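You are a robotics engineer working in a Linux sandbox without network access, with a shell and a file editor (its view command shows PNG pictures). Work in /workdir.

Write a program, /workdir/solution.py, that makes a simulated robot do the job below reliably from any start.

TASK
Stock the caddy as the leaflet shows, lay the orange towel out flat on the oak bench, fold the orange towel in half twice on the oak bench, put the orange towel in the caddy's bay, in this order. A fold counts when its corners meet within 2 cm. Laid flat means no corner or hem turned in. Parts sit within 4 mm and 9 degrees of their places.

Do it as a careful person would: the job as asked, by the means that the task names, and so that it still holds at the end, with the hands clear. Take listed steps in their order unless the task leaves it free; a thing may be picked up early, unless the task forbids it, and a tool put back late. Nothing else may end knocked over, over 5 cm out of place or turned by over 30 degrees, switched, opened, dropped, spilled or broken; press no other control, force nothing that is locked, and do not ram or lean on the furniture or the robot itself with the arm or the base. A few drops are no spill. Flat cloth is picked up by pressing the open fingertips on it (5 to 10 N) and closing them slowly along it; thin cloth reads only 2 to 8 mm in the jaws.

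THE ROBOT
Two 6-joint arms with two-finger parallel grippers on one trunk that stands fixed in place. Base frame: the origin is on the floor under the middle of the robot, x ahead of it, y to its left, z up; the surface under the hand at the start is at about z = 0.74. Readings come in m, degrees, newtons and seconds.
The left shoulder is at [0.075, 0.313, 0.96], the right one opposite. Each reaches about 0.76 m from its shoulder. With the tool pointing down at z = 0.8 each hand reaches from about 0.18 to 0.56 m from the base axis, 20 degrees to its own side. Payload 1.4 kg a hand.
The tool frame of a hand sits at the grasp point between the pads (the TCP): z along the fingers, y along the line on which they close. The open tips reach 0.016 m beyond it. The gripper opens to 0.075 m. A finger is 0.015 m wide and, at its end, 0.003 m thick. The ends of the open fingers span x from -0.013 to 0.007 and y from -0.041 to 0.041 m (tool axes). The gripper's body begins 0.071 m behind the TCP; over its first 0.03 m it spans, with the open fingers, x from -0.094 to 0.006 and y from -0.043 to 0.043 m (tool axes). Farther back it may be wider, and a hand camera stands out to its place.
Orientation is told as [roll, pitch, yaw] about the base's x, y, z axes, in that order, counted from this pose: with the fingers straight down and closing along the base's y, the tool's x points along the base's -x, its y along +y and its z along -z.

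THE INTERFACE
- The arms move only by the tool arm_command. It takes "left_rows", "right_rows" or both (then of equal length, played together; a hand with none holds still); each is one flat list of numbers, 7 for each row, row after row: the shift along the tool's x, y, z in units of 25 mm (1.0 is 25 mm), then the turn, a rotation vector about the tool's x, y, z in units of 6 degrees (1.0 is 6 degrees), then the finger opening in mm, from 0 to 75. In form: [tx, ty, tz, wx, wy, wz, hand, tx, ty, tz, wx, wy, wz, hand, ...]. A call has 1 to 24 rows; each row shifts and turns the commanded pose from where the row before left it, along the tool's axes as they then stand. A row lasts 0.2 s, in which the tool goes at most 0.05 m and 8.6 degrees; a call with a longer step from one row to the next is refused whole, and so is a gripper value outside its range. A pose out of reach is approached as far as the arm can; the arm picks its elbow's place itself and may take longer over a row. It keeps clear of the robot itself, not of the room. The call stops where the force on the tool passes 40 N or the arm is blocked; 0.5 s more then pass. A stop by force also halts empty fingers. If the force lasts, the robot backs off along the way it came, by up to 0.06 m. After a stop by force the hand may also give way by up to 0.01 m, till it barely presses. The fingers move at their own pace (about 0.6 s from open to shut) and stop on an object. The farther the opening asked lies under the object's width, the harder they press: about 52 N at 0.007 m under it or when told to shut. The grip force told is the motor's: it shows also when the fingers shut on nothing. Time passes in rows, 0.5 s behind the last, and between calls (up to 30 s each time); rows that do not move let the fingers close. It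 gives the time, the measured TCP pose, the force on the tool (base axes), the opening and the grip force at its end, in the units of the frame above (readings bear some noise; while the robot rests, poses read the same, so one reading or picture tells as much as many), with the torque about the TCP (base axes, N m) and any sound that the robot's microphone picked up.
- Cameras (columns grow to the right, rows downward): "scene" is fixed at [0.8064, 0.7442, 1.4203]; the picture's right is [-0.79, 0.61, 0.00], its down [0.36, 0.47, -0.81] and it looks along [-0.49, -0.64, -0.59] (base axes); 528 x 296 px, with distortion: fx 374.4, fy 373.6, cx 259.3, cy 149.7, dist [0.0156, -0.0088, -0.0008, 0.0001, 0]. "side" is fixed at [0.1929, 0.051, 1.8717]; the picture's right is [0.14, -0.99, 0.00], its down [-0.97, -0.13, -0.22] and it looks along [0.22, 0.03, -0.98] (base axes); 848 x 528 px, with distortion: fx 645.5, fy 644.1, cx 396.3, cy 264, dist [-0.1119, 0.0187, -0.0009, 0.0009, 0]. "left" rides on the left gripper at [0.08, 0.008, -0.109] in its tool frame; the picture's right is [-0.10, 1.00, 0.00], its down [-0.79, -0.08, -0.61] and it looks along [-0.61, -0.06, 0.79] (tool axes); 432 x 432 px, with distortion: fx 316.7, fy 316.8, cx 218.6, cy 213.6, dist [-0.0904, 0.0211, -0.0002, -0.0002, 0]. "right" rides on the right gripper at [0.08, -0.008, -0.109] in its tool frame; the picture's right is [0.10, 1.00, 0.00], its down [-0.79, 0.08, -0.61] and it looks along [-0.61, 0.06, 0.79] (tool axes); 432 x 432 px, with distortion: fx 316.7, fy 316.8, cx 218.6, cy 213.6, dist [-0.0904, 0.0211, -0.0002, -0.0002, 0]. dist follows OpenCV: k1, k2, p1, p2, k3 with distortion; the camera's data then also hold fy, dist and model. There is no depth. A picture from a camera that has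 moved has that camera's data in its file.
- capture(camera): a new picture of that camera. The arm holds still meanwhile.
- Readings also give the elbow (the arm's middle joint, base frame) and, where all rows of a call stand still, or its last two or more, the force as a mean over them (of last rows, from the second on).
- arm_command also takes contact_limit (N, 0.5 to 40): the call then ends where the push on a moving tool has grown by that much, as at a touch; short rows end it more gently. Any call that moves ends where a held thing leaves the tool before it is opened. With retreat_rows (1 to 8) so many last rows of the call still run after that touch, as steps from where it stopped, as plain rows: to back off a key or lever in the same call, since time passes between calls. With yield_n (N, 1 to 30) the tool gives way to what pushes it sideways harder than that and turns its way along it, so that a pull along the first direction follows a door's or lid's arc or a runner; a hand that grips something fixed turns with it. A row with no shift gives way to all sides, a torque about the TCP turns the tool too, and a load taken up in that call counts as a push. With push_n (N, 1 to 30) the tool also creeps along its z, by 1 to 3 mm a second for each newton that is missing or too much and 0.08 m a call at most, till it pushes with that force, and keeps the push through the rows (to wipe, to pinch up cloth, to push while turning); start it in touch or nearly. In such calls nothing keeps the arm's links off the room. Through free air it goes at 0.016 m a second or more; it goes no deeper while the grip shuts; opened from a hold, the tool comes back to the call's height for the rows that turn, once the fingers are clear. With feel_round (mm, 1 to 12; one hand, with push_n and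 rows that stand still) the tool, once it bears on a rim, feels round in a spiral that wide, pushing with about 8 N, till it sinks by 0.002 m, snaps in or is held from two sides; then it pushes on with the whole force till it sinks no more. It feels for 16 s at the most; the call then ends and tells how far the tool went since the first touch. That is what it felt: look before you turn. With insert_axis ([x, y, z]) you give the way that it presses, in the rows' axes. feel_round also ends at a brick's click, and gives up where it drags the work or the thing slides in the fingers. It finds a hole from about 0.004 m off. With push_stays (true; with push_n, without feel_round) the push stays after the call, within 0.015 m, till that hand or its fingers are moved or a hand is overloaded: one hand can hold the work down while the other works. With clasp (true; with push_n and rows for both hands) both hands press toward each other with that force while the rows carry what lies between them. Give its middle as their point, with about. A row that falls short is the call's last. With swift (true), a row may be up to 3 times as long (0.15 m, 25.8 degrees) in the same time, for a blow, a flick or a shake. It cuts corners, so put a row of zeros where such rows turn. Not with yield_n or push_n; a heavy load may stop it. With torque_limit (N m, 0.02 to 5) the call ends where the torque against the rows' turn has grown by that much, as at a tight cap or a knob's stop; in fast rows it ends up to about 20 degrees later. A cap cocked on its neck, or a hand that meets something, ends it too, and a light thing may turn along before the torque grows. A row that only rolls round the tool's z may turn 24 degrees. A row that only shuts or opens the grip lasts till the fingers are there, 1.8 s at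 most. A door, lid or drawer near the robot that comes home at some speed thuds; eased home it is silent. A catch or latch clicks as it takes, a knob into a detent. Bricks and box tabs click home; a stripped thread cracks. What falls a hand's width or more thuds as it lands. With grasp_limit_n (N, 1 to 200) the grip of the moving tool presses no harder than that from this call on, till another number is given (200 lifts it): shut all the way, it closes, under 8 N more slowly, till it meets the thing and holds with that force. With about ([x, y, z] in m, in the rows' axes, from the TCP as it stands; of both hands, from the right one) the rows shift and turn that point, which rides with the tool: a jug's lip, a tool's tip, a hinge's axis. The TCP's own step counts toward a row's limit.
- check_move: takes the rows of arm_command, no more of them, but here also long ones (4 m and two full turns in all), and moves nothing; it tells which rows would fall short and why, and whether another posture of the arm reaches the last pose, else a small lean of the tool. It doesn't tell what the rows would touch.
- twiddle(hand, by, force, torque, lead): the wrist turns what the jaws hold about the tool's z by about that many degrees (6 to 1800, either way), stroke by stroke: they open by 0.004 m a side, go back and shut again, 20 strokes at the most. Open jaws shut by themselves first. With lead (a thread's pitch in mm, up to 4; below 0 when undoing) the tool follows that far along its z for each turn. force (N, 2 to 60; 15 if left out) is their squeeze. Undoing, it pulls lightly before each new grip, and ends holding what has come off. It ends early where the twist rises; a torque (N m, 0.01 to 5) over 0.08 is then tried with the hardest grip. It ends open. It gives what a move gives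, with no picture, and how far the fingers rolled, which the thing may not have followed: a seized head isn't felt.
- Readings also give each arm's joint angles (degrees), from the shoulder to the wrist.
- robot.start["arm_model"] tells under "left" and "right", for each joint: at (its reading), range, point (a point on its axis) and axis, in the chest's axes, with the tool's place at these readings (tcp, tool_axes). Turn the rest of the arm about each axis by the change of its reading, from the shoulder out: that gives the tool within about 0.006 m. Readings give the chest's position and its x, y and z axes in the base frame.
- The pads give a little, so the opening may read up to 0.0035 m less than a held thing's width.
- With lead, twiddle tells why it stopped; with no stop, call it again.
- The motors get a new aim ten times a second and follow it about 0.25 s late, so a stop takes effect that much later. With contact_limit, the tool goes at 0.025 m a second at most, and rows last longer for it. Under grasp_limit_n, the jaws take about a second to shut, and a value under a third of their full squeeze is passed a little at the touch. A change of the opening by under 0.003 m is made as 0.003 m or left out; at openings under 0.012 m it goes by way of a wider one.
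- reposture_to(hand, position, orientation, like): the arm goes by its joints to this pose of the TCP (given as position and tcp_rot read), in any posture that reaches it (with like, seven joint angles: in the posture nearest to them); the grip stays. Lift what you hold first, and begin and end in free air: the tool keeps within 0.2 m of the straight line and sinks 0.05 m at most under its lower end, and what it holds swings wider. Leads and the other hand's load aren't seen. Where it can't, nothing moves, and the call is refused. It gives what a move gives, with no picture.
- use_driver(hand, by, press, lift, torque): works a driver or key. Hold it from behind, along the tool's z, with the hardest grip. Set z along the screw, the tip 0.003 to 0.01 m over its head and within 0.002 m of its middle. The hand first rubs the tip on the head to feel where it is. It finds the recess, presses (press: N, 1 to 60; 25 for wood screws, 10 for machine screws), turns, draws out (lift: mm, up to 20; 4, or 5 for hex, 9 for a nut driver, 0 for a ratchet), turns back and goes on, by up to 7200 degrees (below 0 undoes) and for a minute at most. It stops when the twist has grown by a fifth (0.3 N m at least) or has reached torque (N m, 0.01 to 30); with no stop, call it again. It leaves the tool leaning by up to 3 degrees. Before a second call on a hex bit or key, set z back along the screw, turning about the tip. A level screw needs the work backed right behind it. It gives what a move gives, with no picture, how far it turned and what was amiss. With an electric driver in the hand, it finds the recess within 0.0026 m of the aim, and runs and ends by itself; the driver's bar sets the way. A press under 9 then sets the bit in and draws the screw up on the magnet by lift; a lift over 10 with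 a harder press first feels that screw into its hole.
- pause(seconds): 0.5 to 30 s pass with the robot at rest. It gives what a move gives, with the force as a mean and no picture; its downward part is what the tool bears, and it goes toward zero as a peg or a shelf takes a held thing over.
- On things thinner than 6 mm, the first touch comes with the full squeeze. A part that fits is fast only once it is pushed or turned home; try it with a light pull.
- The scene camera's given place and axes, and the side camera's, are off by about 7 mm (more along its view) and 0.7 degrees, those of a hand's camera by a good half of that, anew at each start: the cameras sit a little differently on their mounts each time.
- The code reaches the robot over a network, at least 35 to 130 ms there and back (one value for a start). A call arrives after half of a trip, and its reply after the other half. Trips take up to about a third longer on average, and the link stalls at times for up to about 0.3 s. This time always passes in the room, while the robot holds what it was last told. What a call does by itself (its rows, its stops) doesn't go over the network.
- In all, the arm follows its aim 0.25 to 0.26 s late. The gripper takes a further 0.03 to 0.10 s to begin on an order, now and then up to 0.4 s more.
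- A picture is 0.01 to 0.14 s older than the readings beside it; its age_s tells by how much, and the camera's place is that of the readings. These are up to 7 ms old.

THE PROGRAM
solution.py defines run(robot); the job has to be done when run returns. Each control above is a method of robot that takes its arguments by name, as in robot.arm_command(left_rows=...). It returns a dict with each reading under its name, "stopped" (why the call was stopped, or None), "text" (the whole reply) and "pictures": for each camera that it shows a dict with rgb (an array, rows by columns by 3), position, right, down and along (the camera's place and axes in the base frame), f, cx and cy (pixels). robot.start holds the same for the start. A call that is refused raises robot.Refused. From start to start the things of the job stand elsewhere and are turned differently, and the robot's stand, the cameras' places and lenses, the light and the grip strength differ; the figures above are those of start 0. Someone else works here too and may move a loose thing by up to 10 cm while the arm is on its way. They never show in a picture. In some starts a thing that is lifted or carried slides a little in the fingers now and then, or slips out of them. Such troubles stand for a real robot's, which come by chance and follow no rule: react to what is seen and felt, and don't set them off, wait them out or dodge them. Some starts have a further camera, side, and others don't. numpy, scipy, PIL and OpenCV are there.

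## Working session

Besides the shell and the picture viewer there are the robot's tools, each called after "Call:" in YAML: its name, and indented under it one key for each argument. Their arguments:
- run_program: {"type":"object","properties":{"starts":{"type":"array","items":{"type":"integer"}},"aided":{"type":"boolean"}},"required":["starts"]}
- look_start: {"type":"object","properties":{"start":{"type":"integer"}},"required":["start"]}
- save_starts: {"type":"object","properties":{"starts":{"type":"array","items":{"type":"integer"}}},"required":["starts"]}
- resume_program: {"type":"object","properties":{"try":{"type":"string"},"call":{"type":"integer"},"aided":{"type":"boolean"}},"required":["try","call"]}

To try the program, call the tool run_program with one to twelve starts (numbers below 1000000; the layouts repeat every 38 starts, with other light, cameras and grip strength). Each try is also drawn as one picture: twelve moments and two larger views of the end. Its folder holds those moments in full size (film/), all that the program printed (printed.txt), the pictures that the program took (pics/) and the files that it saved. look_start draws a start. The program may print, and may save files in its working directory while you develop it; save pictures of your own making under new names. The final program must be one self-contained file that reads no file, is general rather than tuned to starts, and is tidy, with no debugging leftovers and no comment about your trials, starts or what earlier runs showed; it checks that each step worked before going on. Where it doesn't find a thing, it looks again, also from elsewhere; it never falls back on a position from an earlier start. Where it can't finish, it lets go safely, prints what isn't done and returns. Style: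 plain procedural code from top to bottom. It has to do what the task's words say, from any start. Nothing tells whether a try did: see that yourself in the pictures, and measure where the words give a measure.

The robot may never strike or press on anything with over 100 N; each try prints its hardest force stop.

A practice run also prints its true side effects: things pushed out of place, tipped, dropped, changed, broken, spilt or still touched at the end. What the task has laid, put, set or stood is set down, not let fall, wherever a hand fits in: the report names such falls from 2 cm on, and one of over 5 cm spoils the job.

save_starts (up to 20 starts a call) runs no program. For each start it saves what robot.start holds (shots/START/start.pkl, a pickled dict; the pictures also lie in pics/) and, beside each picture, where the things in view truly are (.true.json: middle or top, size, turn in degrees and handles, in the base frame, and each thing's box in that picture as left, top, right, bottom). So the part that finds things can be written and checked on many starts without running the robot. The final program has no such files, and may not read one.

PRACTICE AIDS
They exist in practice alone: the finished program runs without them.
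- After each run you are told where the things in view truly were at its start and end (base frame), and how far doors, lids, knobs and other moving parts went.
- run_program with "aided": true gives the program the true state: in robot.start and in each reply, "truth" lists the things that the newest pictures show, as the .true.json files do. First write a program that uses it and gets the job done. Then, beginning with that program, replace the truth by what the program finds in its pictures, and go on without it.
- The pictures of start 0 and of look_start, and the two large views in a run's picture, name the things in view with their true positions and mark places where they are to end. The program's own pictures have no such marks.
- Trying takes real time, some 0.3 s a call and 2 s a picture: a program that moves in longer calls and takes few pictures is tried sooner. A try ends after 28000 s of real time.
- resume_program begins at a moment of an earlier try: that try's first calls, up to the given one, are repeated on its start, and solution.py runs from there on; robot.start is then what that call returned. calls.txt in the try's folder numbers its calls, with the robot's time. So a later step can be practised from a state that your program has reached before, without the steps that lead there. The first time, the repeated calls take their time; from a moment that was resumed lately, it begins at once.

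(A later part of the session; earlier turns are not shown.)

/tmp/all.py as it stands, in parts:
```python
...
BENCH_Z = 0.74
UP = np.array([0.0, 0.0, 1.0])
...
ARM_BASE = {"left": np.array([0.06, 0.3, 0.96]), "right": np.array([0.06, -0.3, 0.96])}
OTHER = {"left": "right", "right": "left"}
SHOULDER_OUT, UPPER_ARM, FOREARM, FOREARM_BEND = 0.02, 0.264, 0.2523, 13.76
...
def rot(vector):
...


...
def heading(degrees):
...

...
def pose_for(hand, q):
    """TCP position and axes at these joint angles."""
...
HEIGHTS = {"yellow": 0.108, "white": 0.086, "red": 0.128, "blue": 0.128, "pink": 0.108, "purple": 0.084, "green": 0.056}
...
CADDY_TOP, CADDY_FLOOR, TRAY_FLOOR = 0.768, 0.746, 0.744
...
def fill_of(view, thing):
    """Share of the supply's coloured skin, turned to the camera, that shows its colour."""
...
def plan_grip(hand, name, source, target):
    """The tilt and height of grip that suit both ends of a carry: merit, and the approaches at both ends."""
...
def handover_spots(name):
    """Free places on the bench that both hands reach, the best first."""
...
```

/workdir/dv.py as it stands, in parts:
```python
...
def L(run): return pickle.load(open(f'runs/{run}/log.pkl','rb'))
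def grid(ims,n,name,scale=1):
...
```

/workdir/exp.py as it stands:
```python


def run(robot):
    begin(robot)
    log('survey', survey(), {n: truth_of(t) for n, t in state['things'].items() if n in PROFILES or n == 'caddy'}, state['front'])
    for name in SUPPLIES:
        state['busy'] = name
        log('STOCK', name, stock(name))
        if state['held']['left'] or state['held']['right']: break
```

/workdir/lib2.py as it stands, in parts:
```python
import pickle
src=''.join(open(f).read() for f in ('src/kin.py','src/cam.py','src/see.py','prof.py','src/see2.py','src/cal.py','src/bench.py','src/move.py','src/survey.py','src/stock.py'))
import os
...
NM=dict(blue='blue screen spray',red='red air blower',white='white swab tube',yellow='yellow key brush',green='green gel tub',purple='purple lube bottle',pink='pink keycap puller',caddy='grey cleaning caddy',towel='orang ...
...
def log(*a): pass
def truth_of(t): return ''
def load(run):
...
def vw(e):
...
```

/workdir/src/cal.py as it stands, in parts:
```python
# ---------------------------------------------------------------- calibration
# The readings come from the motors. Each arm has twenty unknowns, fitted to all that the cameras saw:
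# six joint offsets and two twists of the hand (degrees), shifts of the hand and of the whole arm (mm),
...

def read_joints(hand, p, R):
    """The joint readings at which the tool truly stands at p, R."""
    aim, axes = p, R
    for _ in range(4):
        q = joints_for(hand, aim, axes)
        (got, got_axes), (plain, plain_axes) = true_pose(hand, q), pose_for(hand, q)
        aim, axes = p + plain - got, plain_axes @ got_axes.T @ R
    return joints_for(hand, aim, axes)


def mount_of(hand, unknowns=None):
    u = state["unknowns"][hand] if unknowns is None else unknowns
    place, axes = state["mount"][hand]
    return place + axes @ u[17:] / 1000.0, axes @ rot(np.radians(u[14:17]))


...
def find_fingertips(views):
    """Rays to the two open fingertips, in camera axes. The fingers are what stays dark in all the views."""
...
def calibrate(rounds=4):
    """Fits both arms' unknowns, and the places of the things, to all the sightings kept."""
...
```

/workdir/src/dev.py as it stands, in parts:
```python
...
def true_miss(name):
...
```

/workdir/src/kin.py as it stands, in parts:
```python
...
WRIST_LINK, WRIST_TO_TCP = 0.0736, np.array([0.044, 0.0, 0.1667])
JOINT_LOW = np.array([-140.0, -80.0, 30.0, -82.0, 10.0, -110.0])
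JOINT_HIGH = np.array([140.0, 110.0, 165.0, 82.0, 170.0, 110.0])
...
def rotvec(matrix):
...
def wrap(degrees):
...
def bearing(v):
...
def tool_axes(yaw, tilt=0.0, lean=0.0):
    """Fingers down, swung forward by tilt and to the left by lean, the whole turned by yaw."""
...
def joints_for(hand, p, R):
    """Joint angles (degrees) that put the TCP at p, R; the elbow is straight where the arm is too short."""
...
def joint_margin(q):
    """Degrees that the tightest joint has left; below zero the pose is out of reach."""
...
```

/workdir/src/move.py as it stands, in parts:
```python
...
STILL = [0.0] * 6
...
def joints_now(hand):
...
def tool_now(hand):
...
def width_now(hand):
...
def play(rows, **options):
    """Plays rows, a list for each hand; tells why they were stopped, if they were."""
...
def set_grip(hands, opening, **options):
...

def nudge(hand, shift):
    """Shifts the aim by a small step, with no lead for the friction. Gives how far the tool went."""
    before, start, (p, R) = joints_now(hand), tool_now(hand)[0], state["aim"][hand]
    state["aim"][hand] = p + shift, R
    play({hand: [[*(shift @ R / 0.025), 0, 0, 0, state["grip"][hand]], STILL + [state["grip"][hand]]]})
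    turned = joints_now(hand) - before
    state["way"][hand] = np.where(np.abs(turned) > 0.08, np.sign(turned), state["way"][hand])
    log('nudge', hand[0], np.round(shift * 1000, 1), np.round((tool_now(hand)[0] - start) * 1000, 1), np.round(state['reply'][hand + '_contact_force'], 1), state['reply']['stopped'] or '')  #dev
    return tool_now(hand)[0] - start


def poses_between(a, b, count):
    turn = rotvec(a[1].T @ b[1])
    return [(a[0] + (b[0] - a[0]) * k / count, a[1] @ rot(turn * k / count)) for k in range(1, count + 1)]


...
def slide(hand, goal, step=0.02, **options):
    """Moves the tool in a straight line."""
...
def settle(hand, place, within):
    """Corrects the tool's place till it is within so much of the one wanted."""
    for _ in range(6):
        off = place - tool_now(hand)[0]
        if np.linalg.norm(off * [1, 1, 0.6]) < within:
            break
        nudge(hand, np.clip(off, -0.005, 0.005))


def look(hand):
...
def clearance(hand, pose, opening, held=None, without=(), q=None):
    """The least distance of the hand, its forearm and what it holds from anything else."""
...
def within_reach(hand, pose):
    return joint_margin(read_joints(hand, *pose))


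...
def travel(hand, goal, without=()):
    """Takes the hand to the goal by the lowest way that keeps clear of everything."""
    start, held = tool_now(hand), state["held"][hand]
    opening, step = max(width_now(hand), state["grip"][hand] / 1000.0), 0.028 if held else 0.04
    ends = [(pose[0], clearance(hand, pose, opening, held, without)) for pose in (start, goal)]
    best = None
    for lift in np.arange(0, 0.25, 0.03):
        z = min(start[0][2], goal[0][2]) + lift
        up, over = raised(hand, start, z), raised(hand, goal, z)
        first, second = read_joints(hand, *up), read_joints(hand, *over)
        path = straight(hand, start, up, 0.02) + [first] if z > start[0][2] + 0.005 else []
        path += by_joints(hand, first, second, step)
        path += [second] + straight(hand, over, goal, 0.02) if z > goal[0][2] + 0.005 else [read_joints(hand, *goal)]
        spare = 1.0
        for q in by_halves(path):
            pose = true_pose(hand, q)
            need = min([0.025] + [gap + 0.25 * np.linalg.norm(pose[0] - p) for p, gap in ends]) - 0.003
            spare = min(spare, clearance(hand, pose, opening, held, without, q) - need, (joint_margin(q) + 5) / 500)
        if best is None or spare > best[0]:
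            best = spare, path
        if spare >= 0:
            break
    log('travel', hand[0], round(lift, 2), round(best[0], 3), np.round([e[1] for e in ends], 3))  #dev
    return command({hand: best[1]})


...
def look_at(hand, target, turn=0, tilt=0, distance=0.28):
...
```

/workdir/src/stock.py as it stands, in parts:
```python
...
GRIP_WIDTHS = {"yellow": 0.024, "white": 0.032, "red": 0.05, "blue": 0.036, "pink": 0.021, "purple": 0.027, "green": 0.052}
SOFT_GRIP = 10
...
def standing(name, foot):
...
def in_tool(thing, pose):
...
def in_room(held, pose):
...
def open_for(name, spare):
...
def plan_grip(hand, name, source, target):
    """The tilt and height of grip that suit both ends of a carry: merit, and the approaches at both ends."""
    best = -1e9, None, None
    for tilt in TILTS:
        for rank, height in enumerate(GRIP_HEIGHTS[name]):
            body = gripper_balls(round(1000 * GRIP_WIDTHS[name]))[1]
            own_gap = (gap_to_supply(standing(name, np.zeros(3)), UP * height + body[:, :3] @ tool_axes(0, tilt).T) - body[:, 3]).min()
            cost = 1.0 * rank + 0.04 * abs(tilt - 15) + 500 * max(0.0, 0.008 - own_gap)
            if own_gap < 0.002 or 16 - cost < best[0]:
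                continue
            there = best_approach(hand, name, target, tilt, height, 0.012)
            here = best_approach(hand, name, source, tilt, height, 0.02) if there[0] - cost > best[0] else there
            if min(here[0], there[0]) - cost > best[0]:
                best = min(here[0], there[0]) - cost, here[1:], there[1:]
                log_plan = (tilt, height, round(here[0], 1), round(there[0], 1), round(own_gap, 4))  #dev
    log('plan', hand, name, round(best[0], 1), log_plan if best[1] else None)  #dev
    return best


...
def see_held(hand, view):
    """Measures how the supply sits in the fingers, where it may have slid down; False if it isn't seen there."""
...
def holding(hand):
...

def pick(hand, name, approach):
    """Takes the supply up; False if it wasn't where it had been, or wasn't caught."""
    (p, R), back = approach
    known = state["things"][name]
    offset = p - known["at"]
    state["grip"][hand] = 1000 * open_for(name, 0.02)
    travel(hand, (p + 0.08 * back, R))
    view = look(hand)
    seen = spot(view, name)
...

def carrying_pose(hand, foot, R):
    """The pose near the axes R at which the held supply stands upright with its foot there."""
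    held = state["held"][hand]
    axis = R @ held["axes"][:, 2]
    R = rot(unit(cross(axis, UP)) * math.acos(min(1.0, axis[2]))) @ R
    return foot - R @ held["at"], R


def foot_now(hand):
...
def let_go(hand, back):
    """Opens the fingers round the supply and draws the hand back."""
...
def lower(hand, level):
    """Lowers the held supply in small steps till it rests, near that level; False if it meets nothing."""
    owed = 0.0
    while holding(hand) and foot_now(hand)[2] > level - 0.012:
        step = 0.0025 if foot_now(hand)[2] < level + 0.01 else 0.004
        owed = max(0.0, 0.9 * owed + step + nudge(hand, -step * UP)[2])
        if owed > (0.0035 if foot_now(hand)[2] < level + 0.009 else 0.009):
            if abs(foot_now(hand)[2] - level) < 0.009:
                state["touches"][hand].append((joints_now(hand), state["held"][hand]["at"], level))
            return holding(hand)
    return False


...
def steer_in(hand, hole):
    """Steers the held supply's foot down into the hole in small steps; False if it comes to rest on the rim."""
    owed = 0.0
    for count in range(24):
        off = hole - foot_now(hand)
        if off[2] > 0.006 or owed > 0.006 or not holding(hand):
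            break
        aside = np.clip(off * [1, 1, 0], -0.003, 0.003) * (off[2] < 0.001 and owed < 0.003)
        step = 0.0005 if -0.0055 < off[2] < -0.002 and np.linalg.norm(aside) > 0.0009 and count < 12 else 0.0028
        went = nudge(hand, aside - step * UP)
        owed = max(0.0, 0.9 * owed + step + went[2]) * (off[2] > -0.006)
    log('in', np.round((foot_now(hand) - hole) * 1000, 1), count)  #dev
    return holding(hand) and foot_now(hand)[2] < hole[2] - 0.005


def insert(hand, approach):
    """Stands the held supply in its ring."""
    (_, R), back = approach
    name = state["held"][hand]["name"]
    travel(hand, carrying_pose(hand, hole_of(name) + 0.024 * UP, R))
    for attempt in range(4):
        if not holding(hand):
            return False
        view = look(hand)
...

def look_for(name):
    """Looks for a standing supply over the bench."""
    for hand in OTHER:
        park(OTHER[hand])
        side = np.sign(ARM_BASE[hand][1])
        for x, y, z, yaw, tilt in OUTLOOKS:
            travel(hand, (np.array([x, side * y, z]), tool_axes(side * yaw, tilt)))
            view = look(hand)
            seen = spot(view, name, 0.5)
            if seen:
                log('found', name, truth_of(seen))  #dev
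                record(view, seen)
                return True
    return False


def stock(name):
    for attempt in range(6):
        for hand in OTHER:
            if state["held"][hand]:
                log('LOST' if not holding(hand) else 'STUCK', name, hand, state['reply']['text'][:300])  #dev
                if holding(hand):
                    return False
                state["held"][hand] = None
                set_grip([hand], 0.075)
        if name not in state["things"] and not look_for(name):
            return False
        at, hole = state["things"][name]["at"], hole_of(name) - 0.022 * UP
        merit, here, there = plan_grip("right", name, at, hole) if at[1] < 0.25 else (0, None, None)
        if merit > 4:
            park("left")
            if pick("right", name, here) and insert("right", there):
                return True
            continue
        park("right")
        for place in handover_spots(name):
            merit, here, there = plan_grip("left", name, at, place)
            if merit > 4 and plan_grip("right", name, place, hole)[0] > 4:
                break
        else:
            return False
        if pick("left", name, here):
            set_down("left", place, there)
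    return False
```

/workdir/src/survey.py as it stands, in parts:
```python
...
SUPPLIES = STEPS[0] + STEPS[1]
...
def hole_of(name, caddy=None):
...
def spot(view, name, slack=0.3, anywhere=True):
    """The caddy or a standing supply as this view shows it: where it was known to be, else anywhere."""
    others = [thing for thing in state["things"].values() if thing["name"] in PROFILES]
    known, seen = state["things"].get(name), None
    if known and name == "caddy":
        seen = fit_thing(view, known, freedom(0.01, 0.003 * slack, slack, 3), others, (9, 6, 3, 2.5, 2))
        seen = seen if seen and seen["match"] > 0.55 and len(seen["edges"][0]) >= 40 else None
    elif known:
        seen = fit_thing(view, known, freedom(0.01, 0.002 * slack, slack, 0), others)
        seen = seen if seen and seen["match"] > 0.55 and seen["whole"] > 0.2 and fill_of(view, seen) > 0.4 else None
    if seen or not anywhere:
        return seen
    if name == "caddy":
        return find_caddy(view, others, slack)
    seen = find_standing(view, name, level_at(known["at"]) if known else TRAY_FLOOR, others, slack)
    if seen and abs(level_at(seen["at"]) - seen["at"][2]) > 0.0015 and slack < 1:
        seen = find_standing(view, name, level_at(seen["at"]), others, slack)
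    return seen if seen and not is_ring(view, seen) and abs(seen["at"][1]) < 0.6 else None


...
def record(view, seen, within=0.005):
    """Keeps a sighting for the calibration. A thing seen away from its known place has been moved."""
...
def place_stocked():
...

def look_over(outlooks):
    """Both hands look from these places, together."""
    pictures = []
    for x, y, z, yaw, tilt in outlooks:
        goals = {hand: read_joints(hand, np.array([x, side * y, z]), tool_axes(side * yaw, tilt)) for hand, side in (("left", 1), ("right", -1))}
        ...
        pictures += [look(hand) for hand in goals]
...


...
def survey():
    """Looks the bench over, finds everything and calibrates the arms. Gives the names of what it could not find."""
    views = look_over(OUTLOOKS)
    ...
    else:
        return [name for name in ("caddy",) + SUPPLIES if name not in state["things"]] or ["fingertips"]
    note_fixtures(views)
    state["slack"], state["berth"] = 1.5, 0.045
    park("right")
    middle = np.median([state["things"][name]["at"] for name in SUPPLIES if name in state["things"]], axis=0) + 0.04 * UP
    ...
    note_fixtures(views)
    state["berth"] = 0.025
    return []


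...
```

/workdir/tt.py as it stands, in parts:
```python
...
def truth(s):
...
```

```bash
cd /workdir && python - <<'EOF'
s=open('src/cal.py').read()
a=s.index('# The readings come from'); b=s.index('def read_joints')
s=s[:a]+'''# The readings come from the motors. Each arm has nineteen unknowns, fitted to all that the cameras saw:
# six joint offsets and a twist of the hand (degrees), shifts of the hand and of the whole arm (mm),
# and the turn (degrees) and shift (mm) of its camera on the mount.

UNKNOWN_SIZES = np.array([0.11, 0.11, 0.08, 2.9, 1.8, 2.4, 0.9, 0.6, 0.5, 0.9, 0.7, 0.9, 0.7, 0.3, 0.3, 0.3, 2.5, 2.6, 4.2])
UNKNOWNS = len(UNKNOWN_SIZES)
USUAL_POSTURE = np.array([0.0, 25.0, 80.0, 75.0, 90.0, 0.0])
VIEW_NOISE = np.array([0.0008] * 3 + [math.radians(0.12)] * 3)
FINGERTIP = np.array([0.0063, 0.0397, 0.016])
state = {}


@functools.lru_cache(8)
def base_error(hand, pitch, swing, roll):
    """The shift and tilt of the whole arm by which the readings are about right in the usual posture, despite the wrist's offsets."""
    usual = pose_for(hand, USUAL_POSTURE + [0, 0, 0, pitch, swing, roll])[0] - pose_for(hand, USUAL_POSTURE)[0]
    return np.array([0.0035, 0.00135 * swing, -0.0013]) - usual, rot(np.radians([0.044 * pitch * np.sign(ARM_BASE[hand][1]), -0.86, 0]))


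def true_pose(hand, q, unknowns=None):
    """Where the tool truly is at these joint readings."""
    u = state["unknowns"][hand] if unknowns is None else unknowns
    upper, fore, wrist = np.sin(np.radians([q[1], q[1] + q[2] - FOREARM_BEND, q[1] + q[2] + q[3]]))
    sag = [0.0032 * q[0] - 0.226 * u[4] + 0.031 * u[5], 0.93 + 0.29 * upper - 0.4 * fore, 0.5 * fore - 0.375, 0.4 + 0.55 * wrist, 0.0071 * (90 - q[4]), 0]
    p, R = pose_for(hand, q + sag + u[:6])
    R = R @ rot(UP * math.radians(u[6]))
    shift, tilt = base_error(hand, *u[3:6])
    p = p + shift + (R @ (u[7:10] + [-0.8, 0, -1.24]) + u[10:13] - 1.6 * heading(q[0])) / 1000.0
    return ARM_BASE[hand] + tilt @ (p - ARM_BASE[hand]), tilt @ R


'''+s[b:]
s=s.replace("u[17:] / 1000.0, axes @ rot(np.radians(u[14:17]))","u[16:] / 1000.0, axes @ rot(np.radians(u[13:16]))")
open('src/cal.py','w').write(s)
EOF
cat > t14.py <<'EOF'
exec(open('lib2.py').read())
D=load('012_start10')
for e in D: e['unknowns']={h:np.zeros(19) for h in OTHER}
V=[vw(e) for e in D if e['hand']=='right']
ims=[]
for views in (V[:4],V):
    bright = np.max([v["colour"].max(2) / np.percentile(v["colour"][:150].max(2), 75) for v in views], axis=0)
    ims.append(np.clip(bright[120:260,80:350]*200,0,255).astype(np.uint8))
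grid(ims,2,'a',3)
EOF
OMP_NUM_THREADS=1 python t14.py
```

```text
(no output)
```

View /workdir/v/a.png

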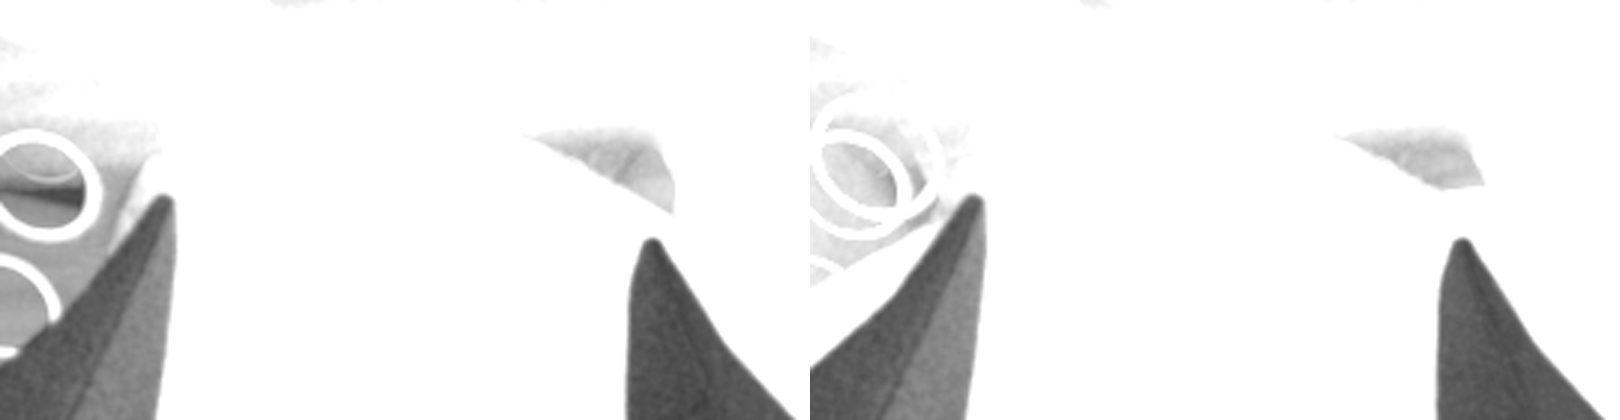

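```bash
cd /workdir && python - <<'EOF'
s=open('src/cal.py').read()
s=s.replace('''    bright = np.max([v["colour"].max(2) / np.percentile(v["colour"][:150].max(2), 75) for v in views], axis=0)
''','''    bright = np.max([v["colour"].max(2) / np.percentile(v["colour"].max(2), 93) for v in views], axis=0)
''')
open('src/cal.py','w').write(s)
s=open('src/kin.py').read()
s=s.replace("JOINT_LOW = np.array([-140.0, -80.0, 30.0,","JOINT_LOW = np.array([-140.0, -80.0, 37.0,")
open('src/kin.py','w').write(s)

s=open('src/move.py').read()
a=s.index('def nudge'); b=s.index('def poses_between')
s=s[:a]+'''def nudge(hand, down, aside=(0, 0, 0)):
    """Lowers the aim by a small step and shifts it with the least turn of the joints. Gives how far the tool went."""
    before, start, (p, R) = joints_now(hand), tool_now(hand)[0], state["aim"][hand]
    point = state["held"][hand]["at"] if state["held"][hand] else np.zeros(3)
    places = np.array([place + axes @ point for place, axes in (pose_for(hand, before + 0.1 * e) for e in np.eye(7, 6, -1))])
    turns = np.linalg.pinv((places[1:] - places[0]).T / 0.1) @ aside
    aim = state["aim"][hand] = pose_for(hand, joints_for(hand, p - down * UP, R) + turns)
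    play({hand: [[*((aim[0] - p) @ R / 0.025), *(np.degrees(rotvec(R.T @ aim[1])) / 6), state["grip"][hand]], STILL + [state["grip"][hand]]]})
    turned = joints_now(hand) - before
    state["way"][hand] = np.where(np.abs(turned) > 0.08, np.sign(turned), state["way"][hand])
    log('nudge', hand[0], np.round((np.array(aside) - down * UP) * 1000, 1), np.round((tool_now(hand)[0] - start) * 1000, 1), np.round(state['reply'][hand + '_contact_force'], 1), state['reply']['stopped'] or '')  #dev
    return tool_now(hand)[0] - start


'''+s[b:]
s=s.replace("nudge(hand, np.clip(off, -0.005, 0.005))","nudge(hand, 0.0, np.clip(off, -0.004, 0.004))")
s=s.replace('''    return joint_margin(read_joints(hand, *pose))
''','''    return min(joint_margin(read_joints(hand, *pose)), joints_for(hand, *pose)[2] - JOINT_LOW[2] + 6)
''')
s=s.replace("(joint_margin(q) + 5) / 500","(joint_margin(q) + 3) / 500")
open('src/move.py','w').write(s)

s=open('src/survey.py').read()
s=s.replace('''seen["match"] > 0.55 and seen["whole"] > 0.2 and fill_of(view, seen) > 0.4 else''','''seen["match"] > 0.5 and seen["whole"] > 0.2 and fill_of(view, seen) > 0.25 else''')
s=s.replace('''            break
    else:
        return [name for name in ("caddy",) + SUPPLIES if name not in state["things"]] or ["fingertips"]
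''','''            break
    if "caddy" not in state["things"] or not any(name in state["things"] for name in SUPPLIES):
        return False
''').replace('''    state["berth"] = 0.025
    return []''','''    state["berth"] = 0.025
    return True''').replace("Gives the names of what it could not find.","False if it finds no caddy or no supply.")
s=s.replace('''def look_over(outlooks):''','''def update(view):
    """Notes where things stand that this view shows away from their known places."""
    for name in ("caddy",) + SUPPLIES:
        known = state["things"].get(name)
        if name in state["stocked"] or any(held and held["name"] == name for held in state["held"].values()):
            continue
        seen = spot(view, name)
        if seen and seen["match"] > 0.62 and seen["whole"] > 0.3 and (known is None or np.linalg.norm((seen["at"] - known["at"])[:2]) > 0.012):
            log('UPDATE', name, truth_of(seen), known and np.round(known['at'], 3))  #dev
            record(view, seen)


def look_over(outlooks):''')
open('src/survey.py','w').write(s)

s=open('src/stock.py').read()
s=s.replace('''            cost = 1.0 * rank + 0.04 * abs(tilt - 15) + 500 * max(0.0, 0.008 - own_gap)
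''','''            eye = UP * height + tool_axes(0, tilt) @ state["mount"][hand][0]
            foot_out_of_sight = tilt - math.degrees(math.atan2(-eye[0] - GRIP_WIDTHS[name] / 2, eye[2] + 0.01)) + 10
            cost = 1.0 * rank + 0.04 * abs(tilt - 15) + 500 * max(0.0, 0.008 - own_gap) + 0.3 * max(0.0, foot_out_of_sight) * (hand == "right")
''')
a=s.index('def pick'); b=s.index('def carrying_pose')
s=s[:a]+'''def look_closely(hand, name, R):
    """Looks at a supply from the side that the axes R come from. Gives it as seen, or forgets it."""
    known = state["things"][name]
    middle = known["at"] + 0.6 * HEIGHTS[name] * UP
    turn = wrap(bearing(R[:, 1]) - 90 - bearing(middle - ARM_BASE[hand]))
    for way in ((turn, min(20.0, math.degrees(math.asin(-R[2, 0]))), 0.24), (turn / 2, 5, 0.33), (-50 if turn > 0 else 50, 5, 0.3)):
        view = look_at(hand, middle, *way)
        seen = view and spot(view, name)
        log('pick', name, truth_of(seen) if seen else None)  #dev
        if seen:
            record(view, seen, 0.012)
            update(view)
            return seen
    del state["things"][name]
    return None


def pick(hand, name, approach):
    """Takes the supply up; False if it wasn't where it had been, or wasn't caught."""
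    (p, R), back = approach
    was = state["things"][name]["at"]
    state["grip"][hand] = 1000 * open_for(name, 0.02)
    seen = look_closely(hand, name, R)
    if not seen or np.linalg.norm((seen["at"] - was)[:2]) > 0.012:
        return False
    goal = seen["at"] + p - was, R
    if clearance(hand, goal, open_for(name, 0.02), None, (name,)) < 0:
        return False
    travel(hand, (goal[0] + 0.08 * back, R))
    view = look(hand)
    again = spot(view, name)
    if again and np.linalg.norm((again["at"] - seen["at"])[:2]) > 0.012:
        record(view, again)
        return False
    log('again', name, truth_of(again) if again else None)  #dev
    if again and again["whole"] > 0.6 * seen["whole"]:
        seen, goal = again, (again["at"] + p - was, R)
    slide(hand, goal, 0.016)
    settle(hand, goal[0], 0.0025)
    pose = tool_now(hand)
    set_grip([hand], 0.0, grasp_limit_n=SOFT_GRIP if name == "red" else 200)
    held = in_tool(standing(name, seen["at"]), pose)
    held["at"][1] = 0.0
    state["held"][hand] = held
    log('gripped', name, width_now(hand))  #dev
    del state["things"][name]
    if holding(hand):
        slide(hand, (tool_now(hand)[0] + 0.03 * UP, R), 0.01)
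        if holding(hand):
            see_held(hand, look(hand))
            return True
    state["held"][hand], state["things"][name] = None, standing(name, seen["at"])
    set_grip([hand], open_for(name, 0.02))
    slide(hand, (goal[0] + 0.08 * back, R))
    return False


'''+s[b:]
s=s.replace("nudge(hand, -step * UP)[2]","nudge(hand, step)[2]").replace("went = nudge(hand, aside - step * UP)","went = nudge(hand, step, aside)")
a=s.index('def insert'); b=s.index('def look_for')
s=s[:a]+'''def sight_hole(hand, on_rim):
    """Looks at the held supply and its ring; gives where the ring is, or None. A supply that rests on the rim has a known height."""
    view, name = look(hand), state["held"][hand]["name"]
    see_held(hand, view)
    carried = state["things"][name] = in_room(state["held"][hand], view["tool"])
    caddy = spot(view, "caddy")
    del state["things"][name]
    log('hover', name, truth_of(caddy) if caddy else None)  #dev
    if not caddy:
        return None
    record(view, caddy, 0.008)
    hole = hole_of(name, caddy)
    rise = hole[2] - carried["at"][2]
    if on_rim and abs(rise) < 0.005:
        sight = carried["at"] - view["t"]
        state["held"][hand] = in_tool(dict(carried, at=carried["at"] + sight * rise / min(sight[2], -0.1)), view["tool"])
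        log('rim', name, round(rise * 1000, 1), np.round((foot_now(hand) - hole) * 1000, 1), true_miss(name))  #dev
    return hole


def insert(hand, approach):
    """Stands the held supply in its ring."""
    (_, R), back = approach
    name = state["held"][hand]["name"]
    planned = hole_of(name)
    travel(hand, carrying_pose(hand, planned + 0.024 * UP, R))
    hole = sight_hole(hand, False) if holding(hand) else None
    if hole is None and holding(hand):
        view = look_at(hand, planned, 0, 15, 0.33)
        caddy = view and spot(view, "caddy")
        if not caddy:
            return False
        record(view, caddy, 0.008)
        hole = hole_of(name)
        if np.linalg.norm(hole - planned) < 0.012:
            travel(hand, carrying_pose(hand, hole + 0.024 * UP, R))
    if not holding(hand) or np.linalg.norm(hole - planned) > 0.012:
        return False
    for aside in ((0, 0), (0, 0), (0.0015, 0), (-0.0015, 0), (0, 0.002), (0, -0.002), (0.003, 0), (-0.003, 0)):
        aim = hole + aside[0] * heading(bearing(R[:, 1]) - 90) + aside[1] * heading(bearing(R[:, 1]))
        slide(hand, carrying_pose(hand, aim + 0.012 * UP, R), 0.004)
        if steer_in(hand, aim) or not holding(hand):
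            break
        seen = sight_hole(hand, True)
        hole = hole if seen is None else seen
        slide(hand, carrying_pose(hand, hole + 0.022 * UP, R), 0.008)
    else:
        return False
    lower(hand, CADDY_FLOOR)
    log('floor', name, np.round((foot_now(hand) - hole) * 1000, 1))  #dev
    if not holding(hand):
        return False
    let_go(hand, back)
    state["stocked"].append(name)
    calibrate(2)
    place_stocked()
    look(hand)  #dev
    log('left in', name, true_miss(name))  #dev
    return True


'''+s[b:]
s=s.replace('''if at[1] < 0.25 else (0, None, None)''','''if np.linalg.norm((at - ARM_BASE["right"])[:2]) < 0.53 else (0, None, None)''')
open('src/stock.py','w').write(s)
EOF
cat > t18.py <<'EOF'
exec(open('lib2.py').read())
for s in (1,2,3,4,5,6,7,8,9,10,11,35):
    D=load(f'012_start{s}'); o=[]
    for e in D: e['unknowns']={h:np.zeros(19) for h in OTHER}
    for h in OTHER:
        t=find_fingertips([vw(e) for e in D[:8] if e['hand']==h])
        o.append(None if t is None else np.round(317*np.abs(t-state['tips'][h]).max(),1) if h in state['tips'] else 'new')
    print(s,o,end='; ')
EOF
OMP_NUM_THREADS=1 python t18.py; python -c "
import tt
print([s for s in range(38) if 'caddy leaflet' in tt.truth(s)]); print(tt.truth(3)['caddy leaflet'], tt.truth(3)['beige supplies tray'])
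from dv import *
S=L('012_start3')['state']['things']; print(S['leaflet'],S['towel'])
for s in (1,2,4,8,9,35): print(s,L(f'012_start{s}')['state']['things']['leaflet']['at'])
"
```

```text
1 [0.2, 0.7]; 2 [0.1, 0.5]; 3 [0.2, 0.4]; 4 [0.0, 0.2]; 5 [0.0, 0.7]; 6 [0.2, 0.3]; 7 [0.0, 0.2]; 8 [0.1, 0.4]; 9 [0.5, 0.1]; 10 [0.2, 'new']; 11 [0.1, 0.2]; 35 [0.2, 0.5]; [1, 3, 8, 11, 13, 30, 31]
{'name': 'caddy leaflet', 'centre': [0.704, -0.046, 0.873], 'size': [0.42, 0.193, 0.265], 'yaw': -83.0, 'tilt': 0, 'foot_top_z': [0.74, 1.005], 'box': [12, 259, 286, 441]} {'name': 'beige supplies tray', 'centre': [0.323, 0.281, 0.746], 'size': [0.16, 0.27, 0.013], 'yaw': -86.0, 'tilt': 0, 'foot_top_z': [0.74, 0.753], 'box': [295, -14, 447, 190]}
{'at': array([ 0.6048, -0.0208,  0.74  ]), 'axes': array([[ 0.991581  , -0.12948788,  0.        ],
       [ 0.12948788,  0.991581  ,  0.        ],
       [ 0.        ,  0.        ,  1.        ]]), 'score': 1.061564109989403, 'name': 'leaflet'} {'name': 'towel', 'at': array([0.42542413, 0.05337554, 0.74      ]), 'axes': array([[ 0.9718501 , -0.23560003,  0.        ],
       [ 0.23560003,  0.9718501 ,  0.        ],
       [ 0.        ,  0.        ,  1.        ]]), 'half': array([0.10855271, 0.11302911]), 'top': 0.795}
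1 [0.588  0.0336 0.74  ]
2 [ 0.6168 -0.0336  0.74  ]
4 [ 0.7928 -0.056   0.74  ]
8 [ 0.6512 -0.0736  0.74  ]
9 [ 0.792  -0.2704  0.74  ]
35 [ 0.7432 -0.064   0.74  ]
```

```bash
cd /workdir && cat > t19.py <<'EOF'
exec(open('lib2.py').read())
import tt,sys,os,time
def scene(s):
    D=load('012_start1'); T=tt.truth(s); th={}
    state['unknowns']={h:np.zeros(19) for h in OTHER}; state['stocked']=[]
    for n in SUPPLIES: th[n]=standing(n,np.array(T[NM[n]]['centre'])-UP*HEIGHTS[n]/2)
    c=T[NM['caddy']]; th['caddy']=dict(name='caddy',at=np.array([*c['centre'][:2],CADDY_TOP]),axes=rot(UP*np.radians(c['yaw'])))
    c=T[NM['tray']]; th['tray']=dict(name='tray',at=np.array([*c['centre'][:2],BENCH_Z]),axes=rot(UP*np.radians(c['yaw'])))
    c=T[NM['towel']]; th['towel']=dict(name='towel',at=np.array([c['centre'][0]+.011,c['centre'][1]-.008,BENCH_Z]),axes=rot(UP*.238),half=np.array([.108,.113]),top=.795)
    if os.path.exists(f'runs/012_start{s}') and s!=10: th['leaflet']=L(f'012_start{s}')['state']['things']['leaflet']
    elif 'caddy leaflet' in T:
        c=T['caddy leaflet']; A=rot(UP*np.radians(c['yaw']+90)); th['leaflet']=dict(name='leaflet',at=np.array([*c['centre'][:2],BENCH_Z])-0.0965*A[:,0],axes=A)
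    state['things']=th; state['front']=T['oak bench']['top'][0]-0.39
if __name__=='__main__':
  for s in map(int,sys.argv[1:]):
    scene(s); o=[]; t0=time.time()
    for n in SUPPLIES:
        at,hole=state['things'][n]['at'],hole_of(n)-0.022*UP; best=(-99,0,0,0)
        for place in handover_spots(n)[:3]:
            a=plan_grip('left',n,at,place); b=plan_grip('right',n,place,hole)
            if min(a[0],b[0])>best[0]: best=(min(a[0],b[0]),a[0],b[0],math.degrees(math.asin(-b[1][0][1][2,0])))
            if best[0]>4: break
        o.append('%s %.0f/%.0f@%.0f'%(n[:2],*best[1:])); state['stocked'].append(n); place_stocked()
    print(s,'L' if 'leaflet' in state['things'] else '-',' '.join(o),'%.0fs'%(time.time()-t0),flush=True)
EOF
grep -n "TRAY_HALF" src/bench.py | head -3; export OMP_NUM_THREADS=1; python t19.py $(seq 0 2 37) > /tmp/a & python t19.py $(seq 1 2 37) > /tmp/b; wait; sort -n /tmp/a /tmp/b
```

```text
8:TRAY_HALF, TRAY_TOP = np.array([0.135, 0.08]), 0.753
49:    marks = [("beige", rim_points(TRAY_HALF - 0.014, 0.004), 0.6), ("beige", rim_points(TRAY_HALF - 0.03, 0.004), 0.4),
50:             ("beige", rim_points(TRAY_HALF + 0.008, 0.008), -0.6), ("oak", rim_points(TRAY_HALF - 0.003, 0.011), -0.5)]
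0 - ye 15/15@10 wh 15/13@40 re 13/13@50 bl 16/14@20 pi 15/13@50 pu 15/11@50 gr 16/11@-0 6s
1 L ye 14/15@40 wh 16/11@50 re 14/12@50 bl 16/13@30 pi 15/14@40 pu 14/11@50 gr 15/10@50 6s
2 L ye 14/9@40 wh 15/9@50 re 14/12@50 bl 15/11@30 pi 14/11@40 pu 14/9@40 gr 15/10@50 8s
3 L ye 15/15@10 wh 16/16@10 re 13/13@30 bl 16/16@20 pi 15/13@10 pu 14/12@-0 gr 14/12@10 6s
4 L ye -6/15@40 wh 16/13@40 re 14/13@50 bl 16/14@20 pi 15/13@50 pu 16/11@50 gr 16/10@10 7s
5 L ye 13/15@10 wh 16/14@40 re 14/13@50 bl 16/16@20 pi 15/13@10 pu 16/11@-10 gr 16/13@10 6s
6 L ye 14/15@-0 wh 16/14@-0 re 13/13@-20 bl 16/14@20 pi 15/14@10 pu 14/13@-10 gr 16/15@10 5s
7 L ye 15/15@-0 wh 16/14@-0 re 14/13@-20 bl 16/14@20 pi 15/14@-0 pu 15/13@-0 gr 16/15@10 5s
8 L ye 13/13@50 wh 14/11@50 re 14/12@50 bl 15/14@20 pi 14/14@40 pu 14/11@50 gr 15/10@50 5s
9 L ye 13/15@40 wh 16/14@40 re 14/13@50 bl 16/16@20 pi 15/13@50 pu 16/11@-10 gr 15/13@10 5s
10 - ye 4/15@40 wh 16/14@40 re 14/13@50 bl 16/16@20 pi 15/13@50 pu 16/11@-20 gr 16/13@10 8s
11 L ye 15/15@40 wh 16/13@40 re 13/11@10 bl 16/13@10 pi 15/13@40 pu 14/9@40 gr 14/11@10 7s
12 - ye 15/15@40 wh 15/11@50 re 13/12@50 bl 16/11@30 pi 15/14@40 pu 15/11@50 gr 16/11@50 5s
13 L ye 15/15@-0 wh 16/14@-0 re 14/13@-20 bl 16/14@20 pi 15/15@10 pu 14/13@-0 gr 15/15@10 6s
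14 - ye 15/15@40 wh 16/14@30 re 14/13@30 bl 16/14@20 pi 15/13@40 pu 15/11@50 gr 16/11@-0 6s
15 - ye 15/15@10 wh 16/14@10 re 14/12@30 bl 16/15@20 pi 15/13@40 pu 15/11@50 gr 16/10@50 5s
16 - ye 14/13@30 wh 15/9@50 re 12/7@30 bl 15/11@30 pi 15/12@40 pu 14/9@50 gr 14/6@40 6s
17 - ye 14/15@10 wh 16/13@40 re 14/13@50 bl 16/15@20 pi 15/13@10 pu 16/11@-10 gr 16/13@10 6s
18 - ye 15/15@40 wh 16/14@40 re 14/13@50 bl 16/16@20 pi 15/13@20 pu 16/11@-10 gr 16/13@10 6s
19 - ye 13/15@-0 wh 16/14@-0 re 14/13@-20 bl 16/15@20 pi 15/15@10 pu 16/14@-10 gr 16/15@10 3s
20 - ye 14/15@40 wh 16/13@40 re 14/13@50 bl 16/14@30 pi 15/13@50 pu 16/11@50 gr 16/11@-0 7s
21 - ye 13/14@20 wh 15/13@20 re 12/11@30 bl 15/14@20 pi 14/12@40 pu 14/9@40 gr 13/5@40 8s
22 - ye 14/15@10 wh 16/13@40 re 14/13@50 bl 16/15@20 pi 15/13@50 pu 15/11@50 gr 16/11@-0 6s
23 - ye 14/15@10 wh 16/14@40 re 14/13@30 bl 16/15@20 pi 15/13@10 pu 16/11@-10 gr 16/12@10 7s
24 - ye 15/15@10 wh 16/14@40 re 13/13@40 bl 16/15@20 pi 14/12@40 pu 14/11@40 gr 13/12@10 7s
25 - ye 15/15@10 wh 16/14@40 re 14/13@30 bl 16/15@20 pi 15/13@-0 pu 15/11@50 gr 15/12@10 6s
26 - ye 15/15@40 wh 16/11@50 re 13/11@40 bl 16/12@20 pi 15/14@40 pu 15/11@50 gr 14/9@50 6s
27 - ye 14/15@-0 wh 16/14@-0 re 14/12@-20 bl 16/15@20 pi 15/15@10 pu 16/14@-0 gr 16/15@10 5s
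28 - ye 14/15@40 wh 16/15@10 re 13/13@30 bl 16/16@20 pi 15/13@10 pu 14/12@-0 gr 14/12@-0 7s
29 - ye 15/15@10 wh 16/14@-0 re 14/12@30 bl 16/15@20 pi 15/15@20 pu 15/13@-0 gr 14/13@10 6s
30 L ye 14/15@10 wh 14/14@40 re 14/13@30 bl 15/15@20 pi 14/13@-0 pu 13/11@50 gr 13/12@10 5s
31 L ye 15/15@40 wh 16/14@30 re 14/13@30 bl 16/15@20 pi 15/13@10 pu 14/10@50 gr 15/12@10 7s
32 - ye 14/15@40 wh 16/10@30 re 14/12@30 bl 16/11@30 pi 15/13@50 pu 16/11@50 gr 16/10@50 6s
33 - ye 14/15@40 wh 16/14@40 re 14/13@50 bl 16/15@20 pi 15/13@50 pu 16/10@50 gr 16/12@10 6s
34 - ye 15/15@40 wh 16/13@40 re 14/13@50 bl 16/14@30 pi 15/13@50 pu 16/11@50 gr 16/11@-0 6s
35 L ye 14/15@40 wh 16/13@40 re 14/4@30 bl 16/14@20 pi 15/13@50 pu 16/11@50 gr 16/10@10 8s
36 - ye 14/9@40 wh 15/10@40 re 12/8@30 bl 15/13@20 pi 15/12@40 pu 14/9@40 gr 14/5@40 7s
37 - ye 15/15@40 wh 16/14@30 re 14/13@50 bl 16/15@20 pi 15/12@50 pu 16/12@-0 gr 16/13@10 6s
```

```bash
cd /workdir && wc -l src/*.py exp.py && cat mk.sh
```

```text
   75 src/bench.py
  175 src/cal.py
   43 src/cam.py
   41 src/dev.py
   56 src/devmore.py
   63 src/devmotion.py
   96 src/kin.py
  290 src/move.py
   44 src/see.py
  231 src/see2.py
  345 src/stock.py
  199 src/survey.py
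    9 exp.py
 1667 total
cat src/kin.py src/cam.py src/see.py prof.py src/see2.py src/cal.py src/bench.py src/move.py src/survey.py src/stock.py $(ls src/towel.py 2>/dev/null) ${1:-exp.py} src/dev.py > solution.py; python -m py_compile solution.py
```

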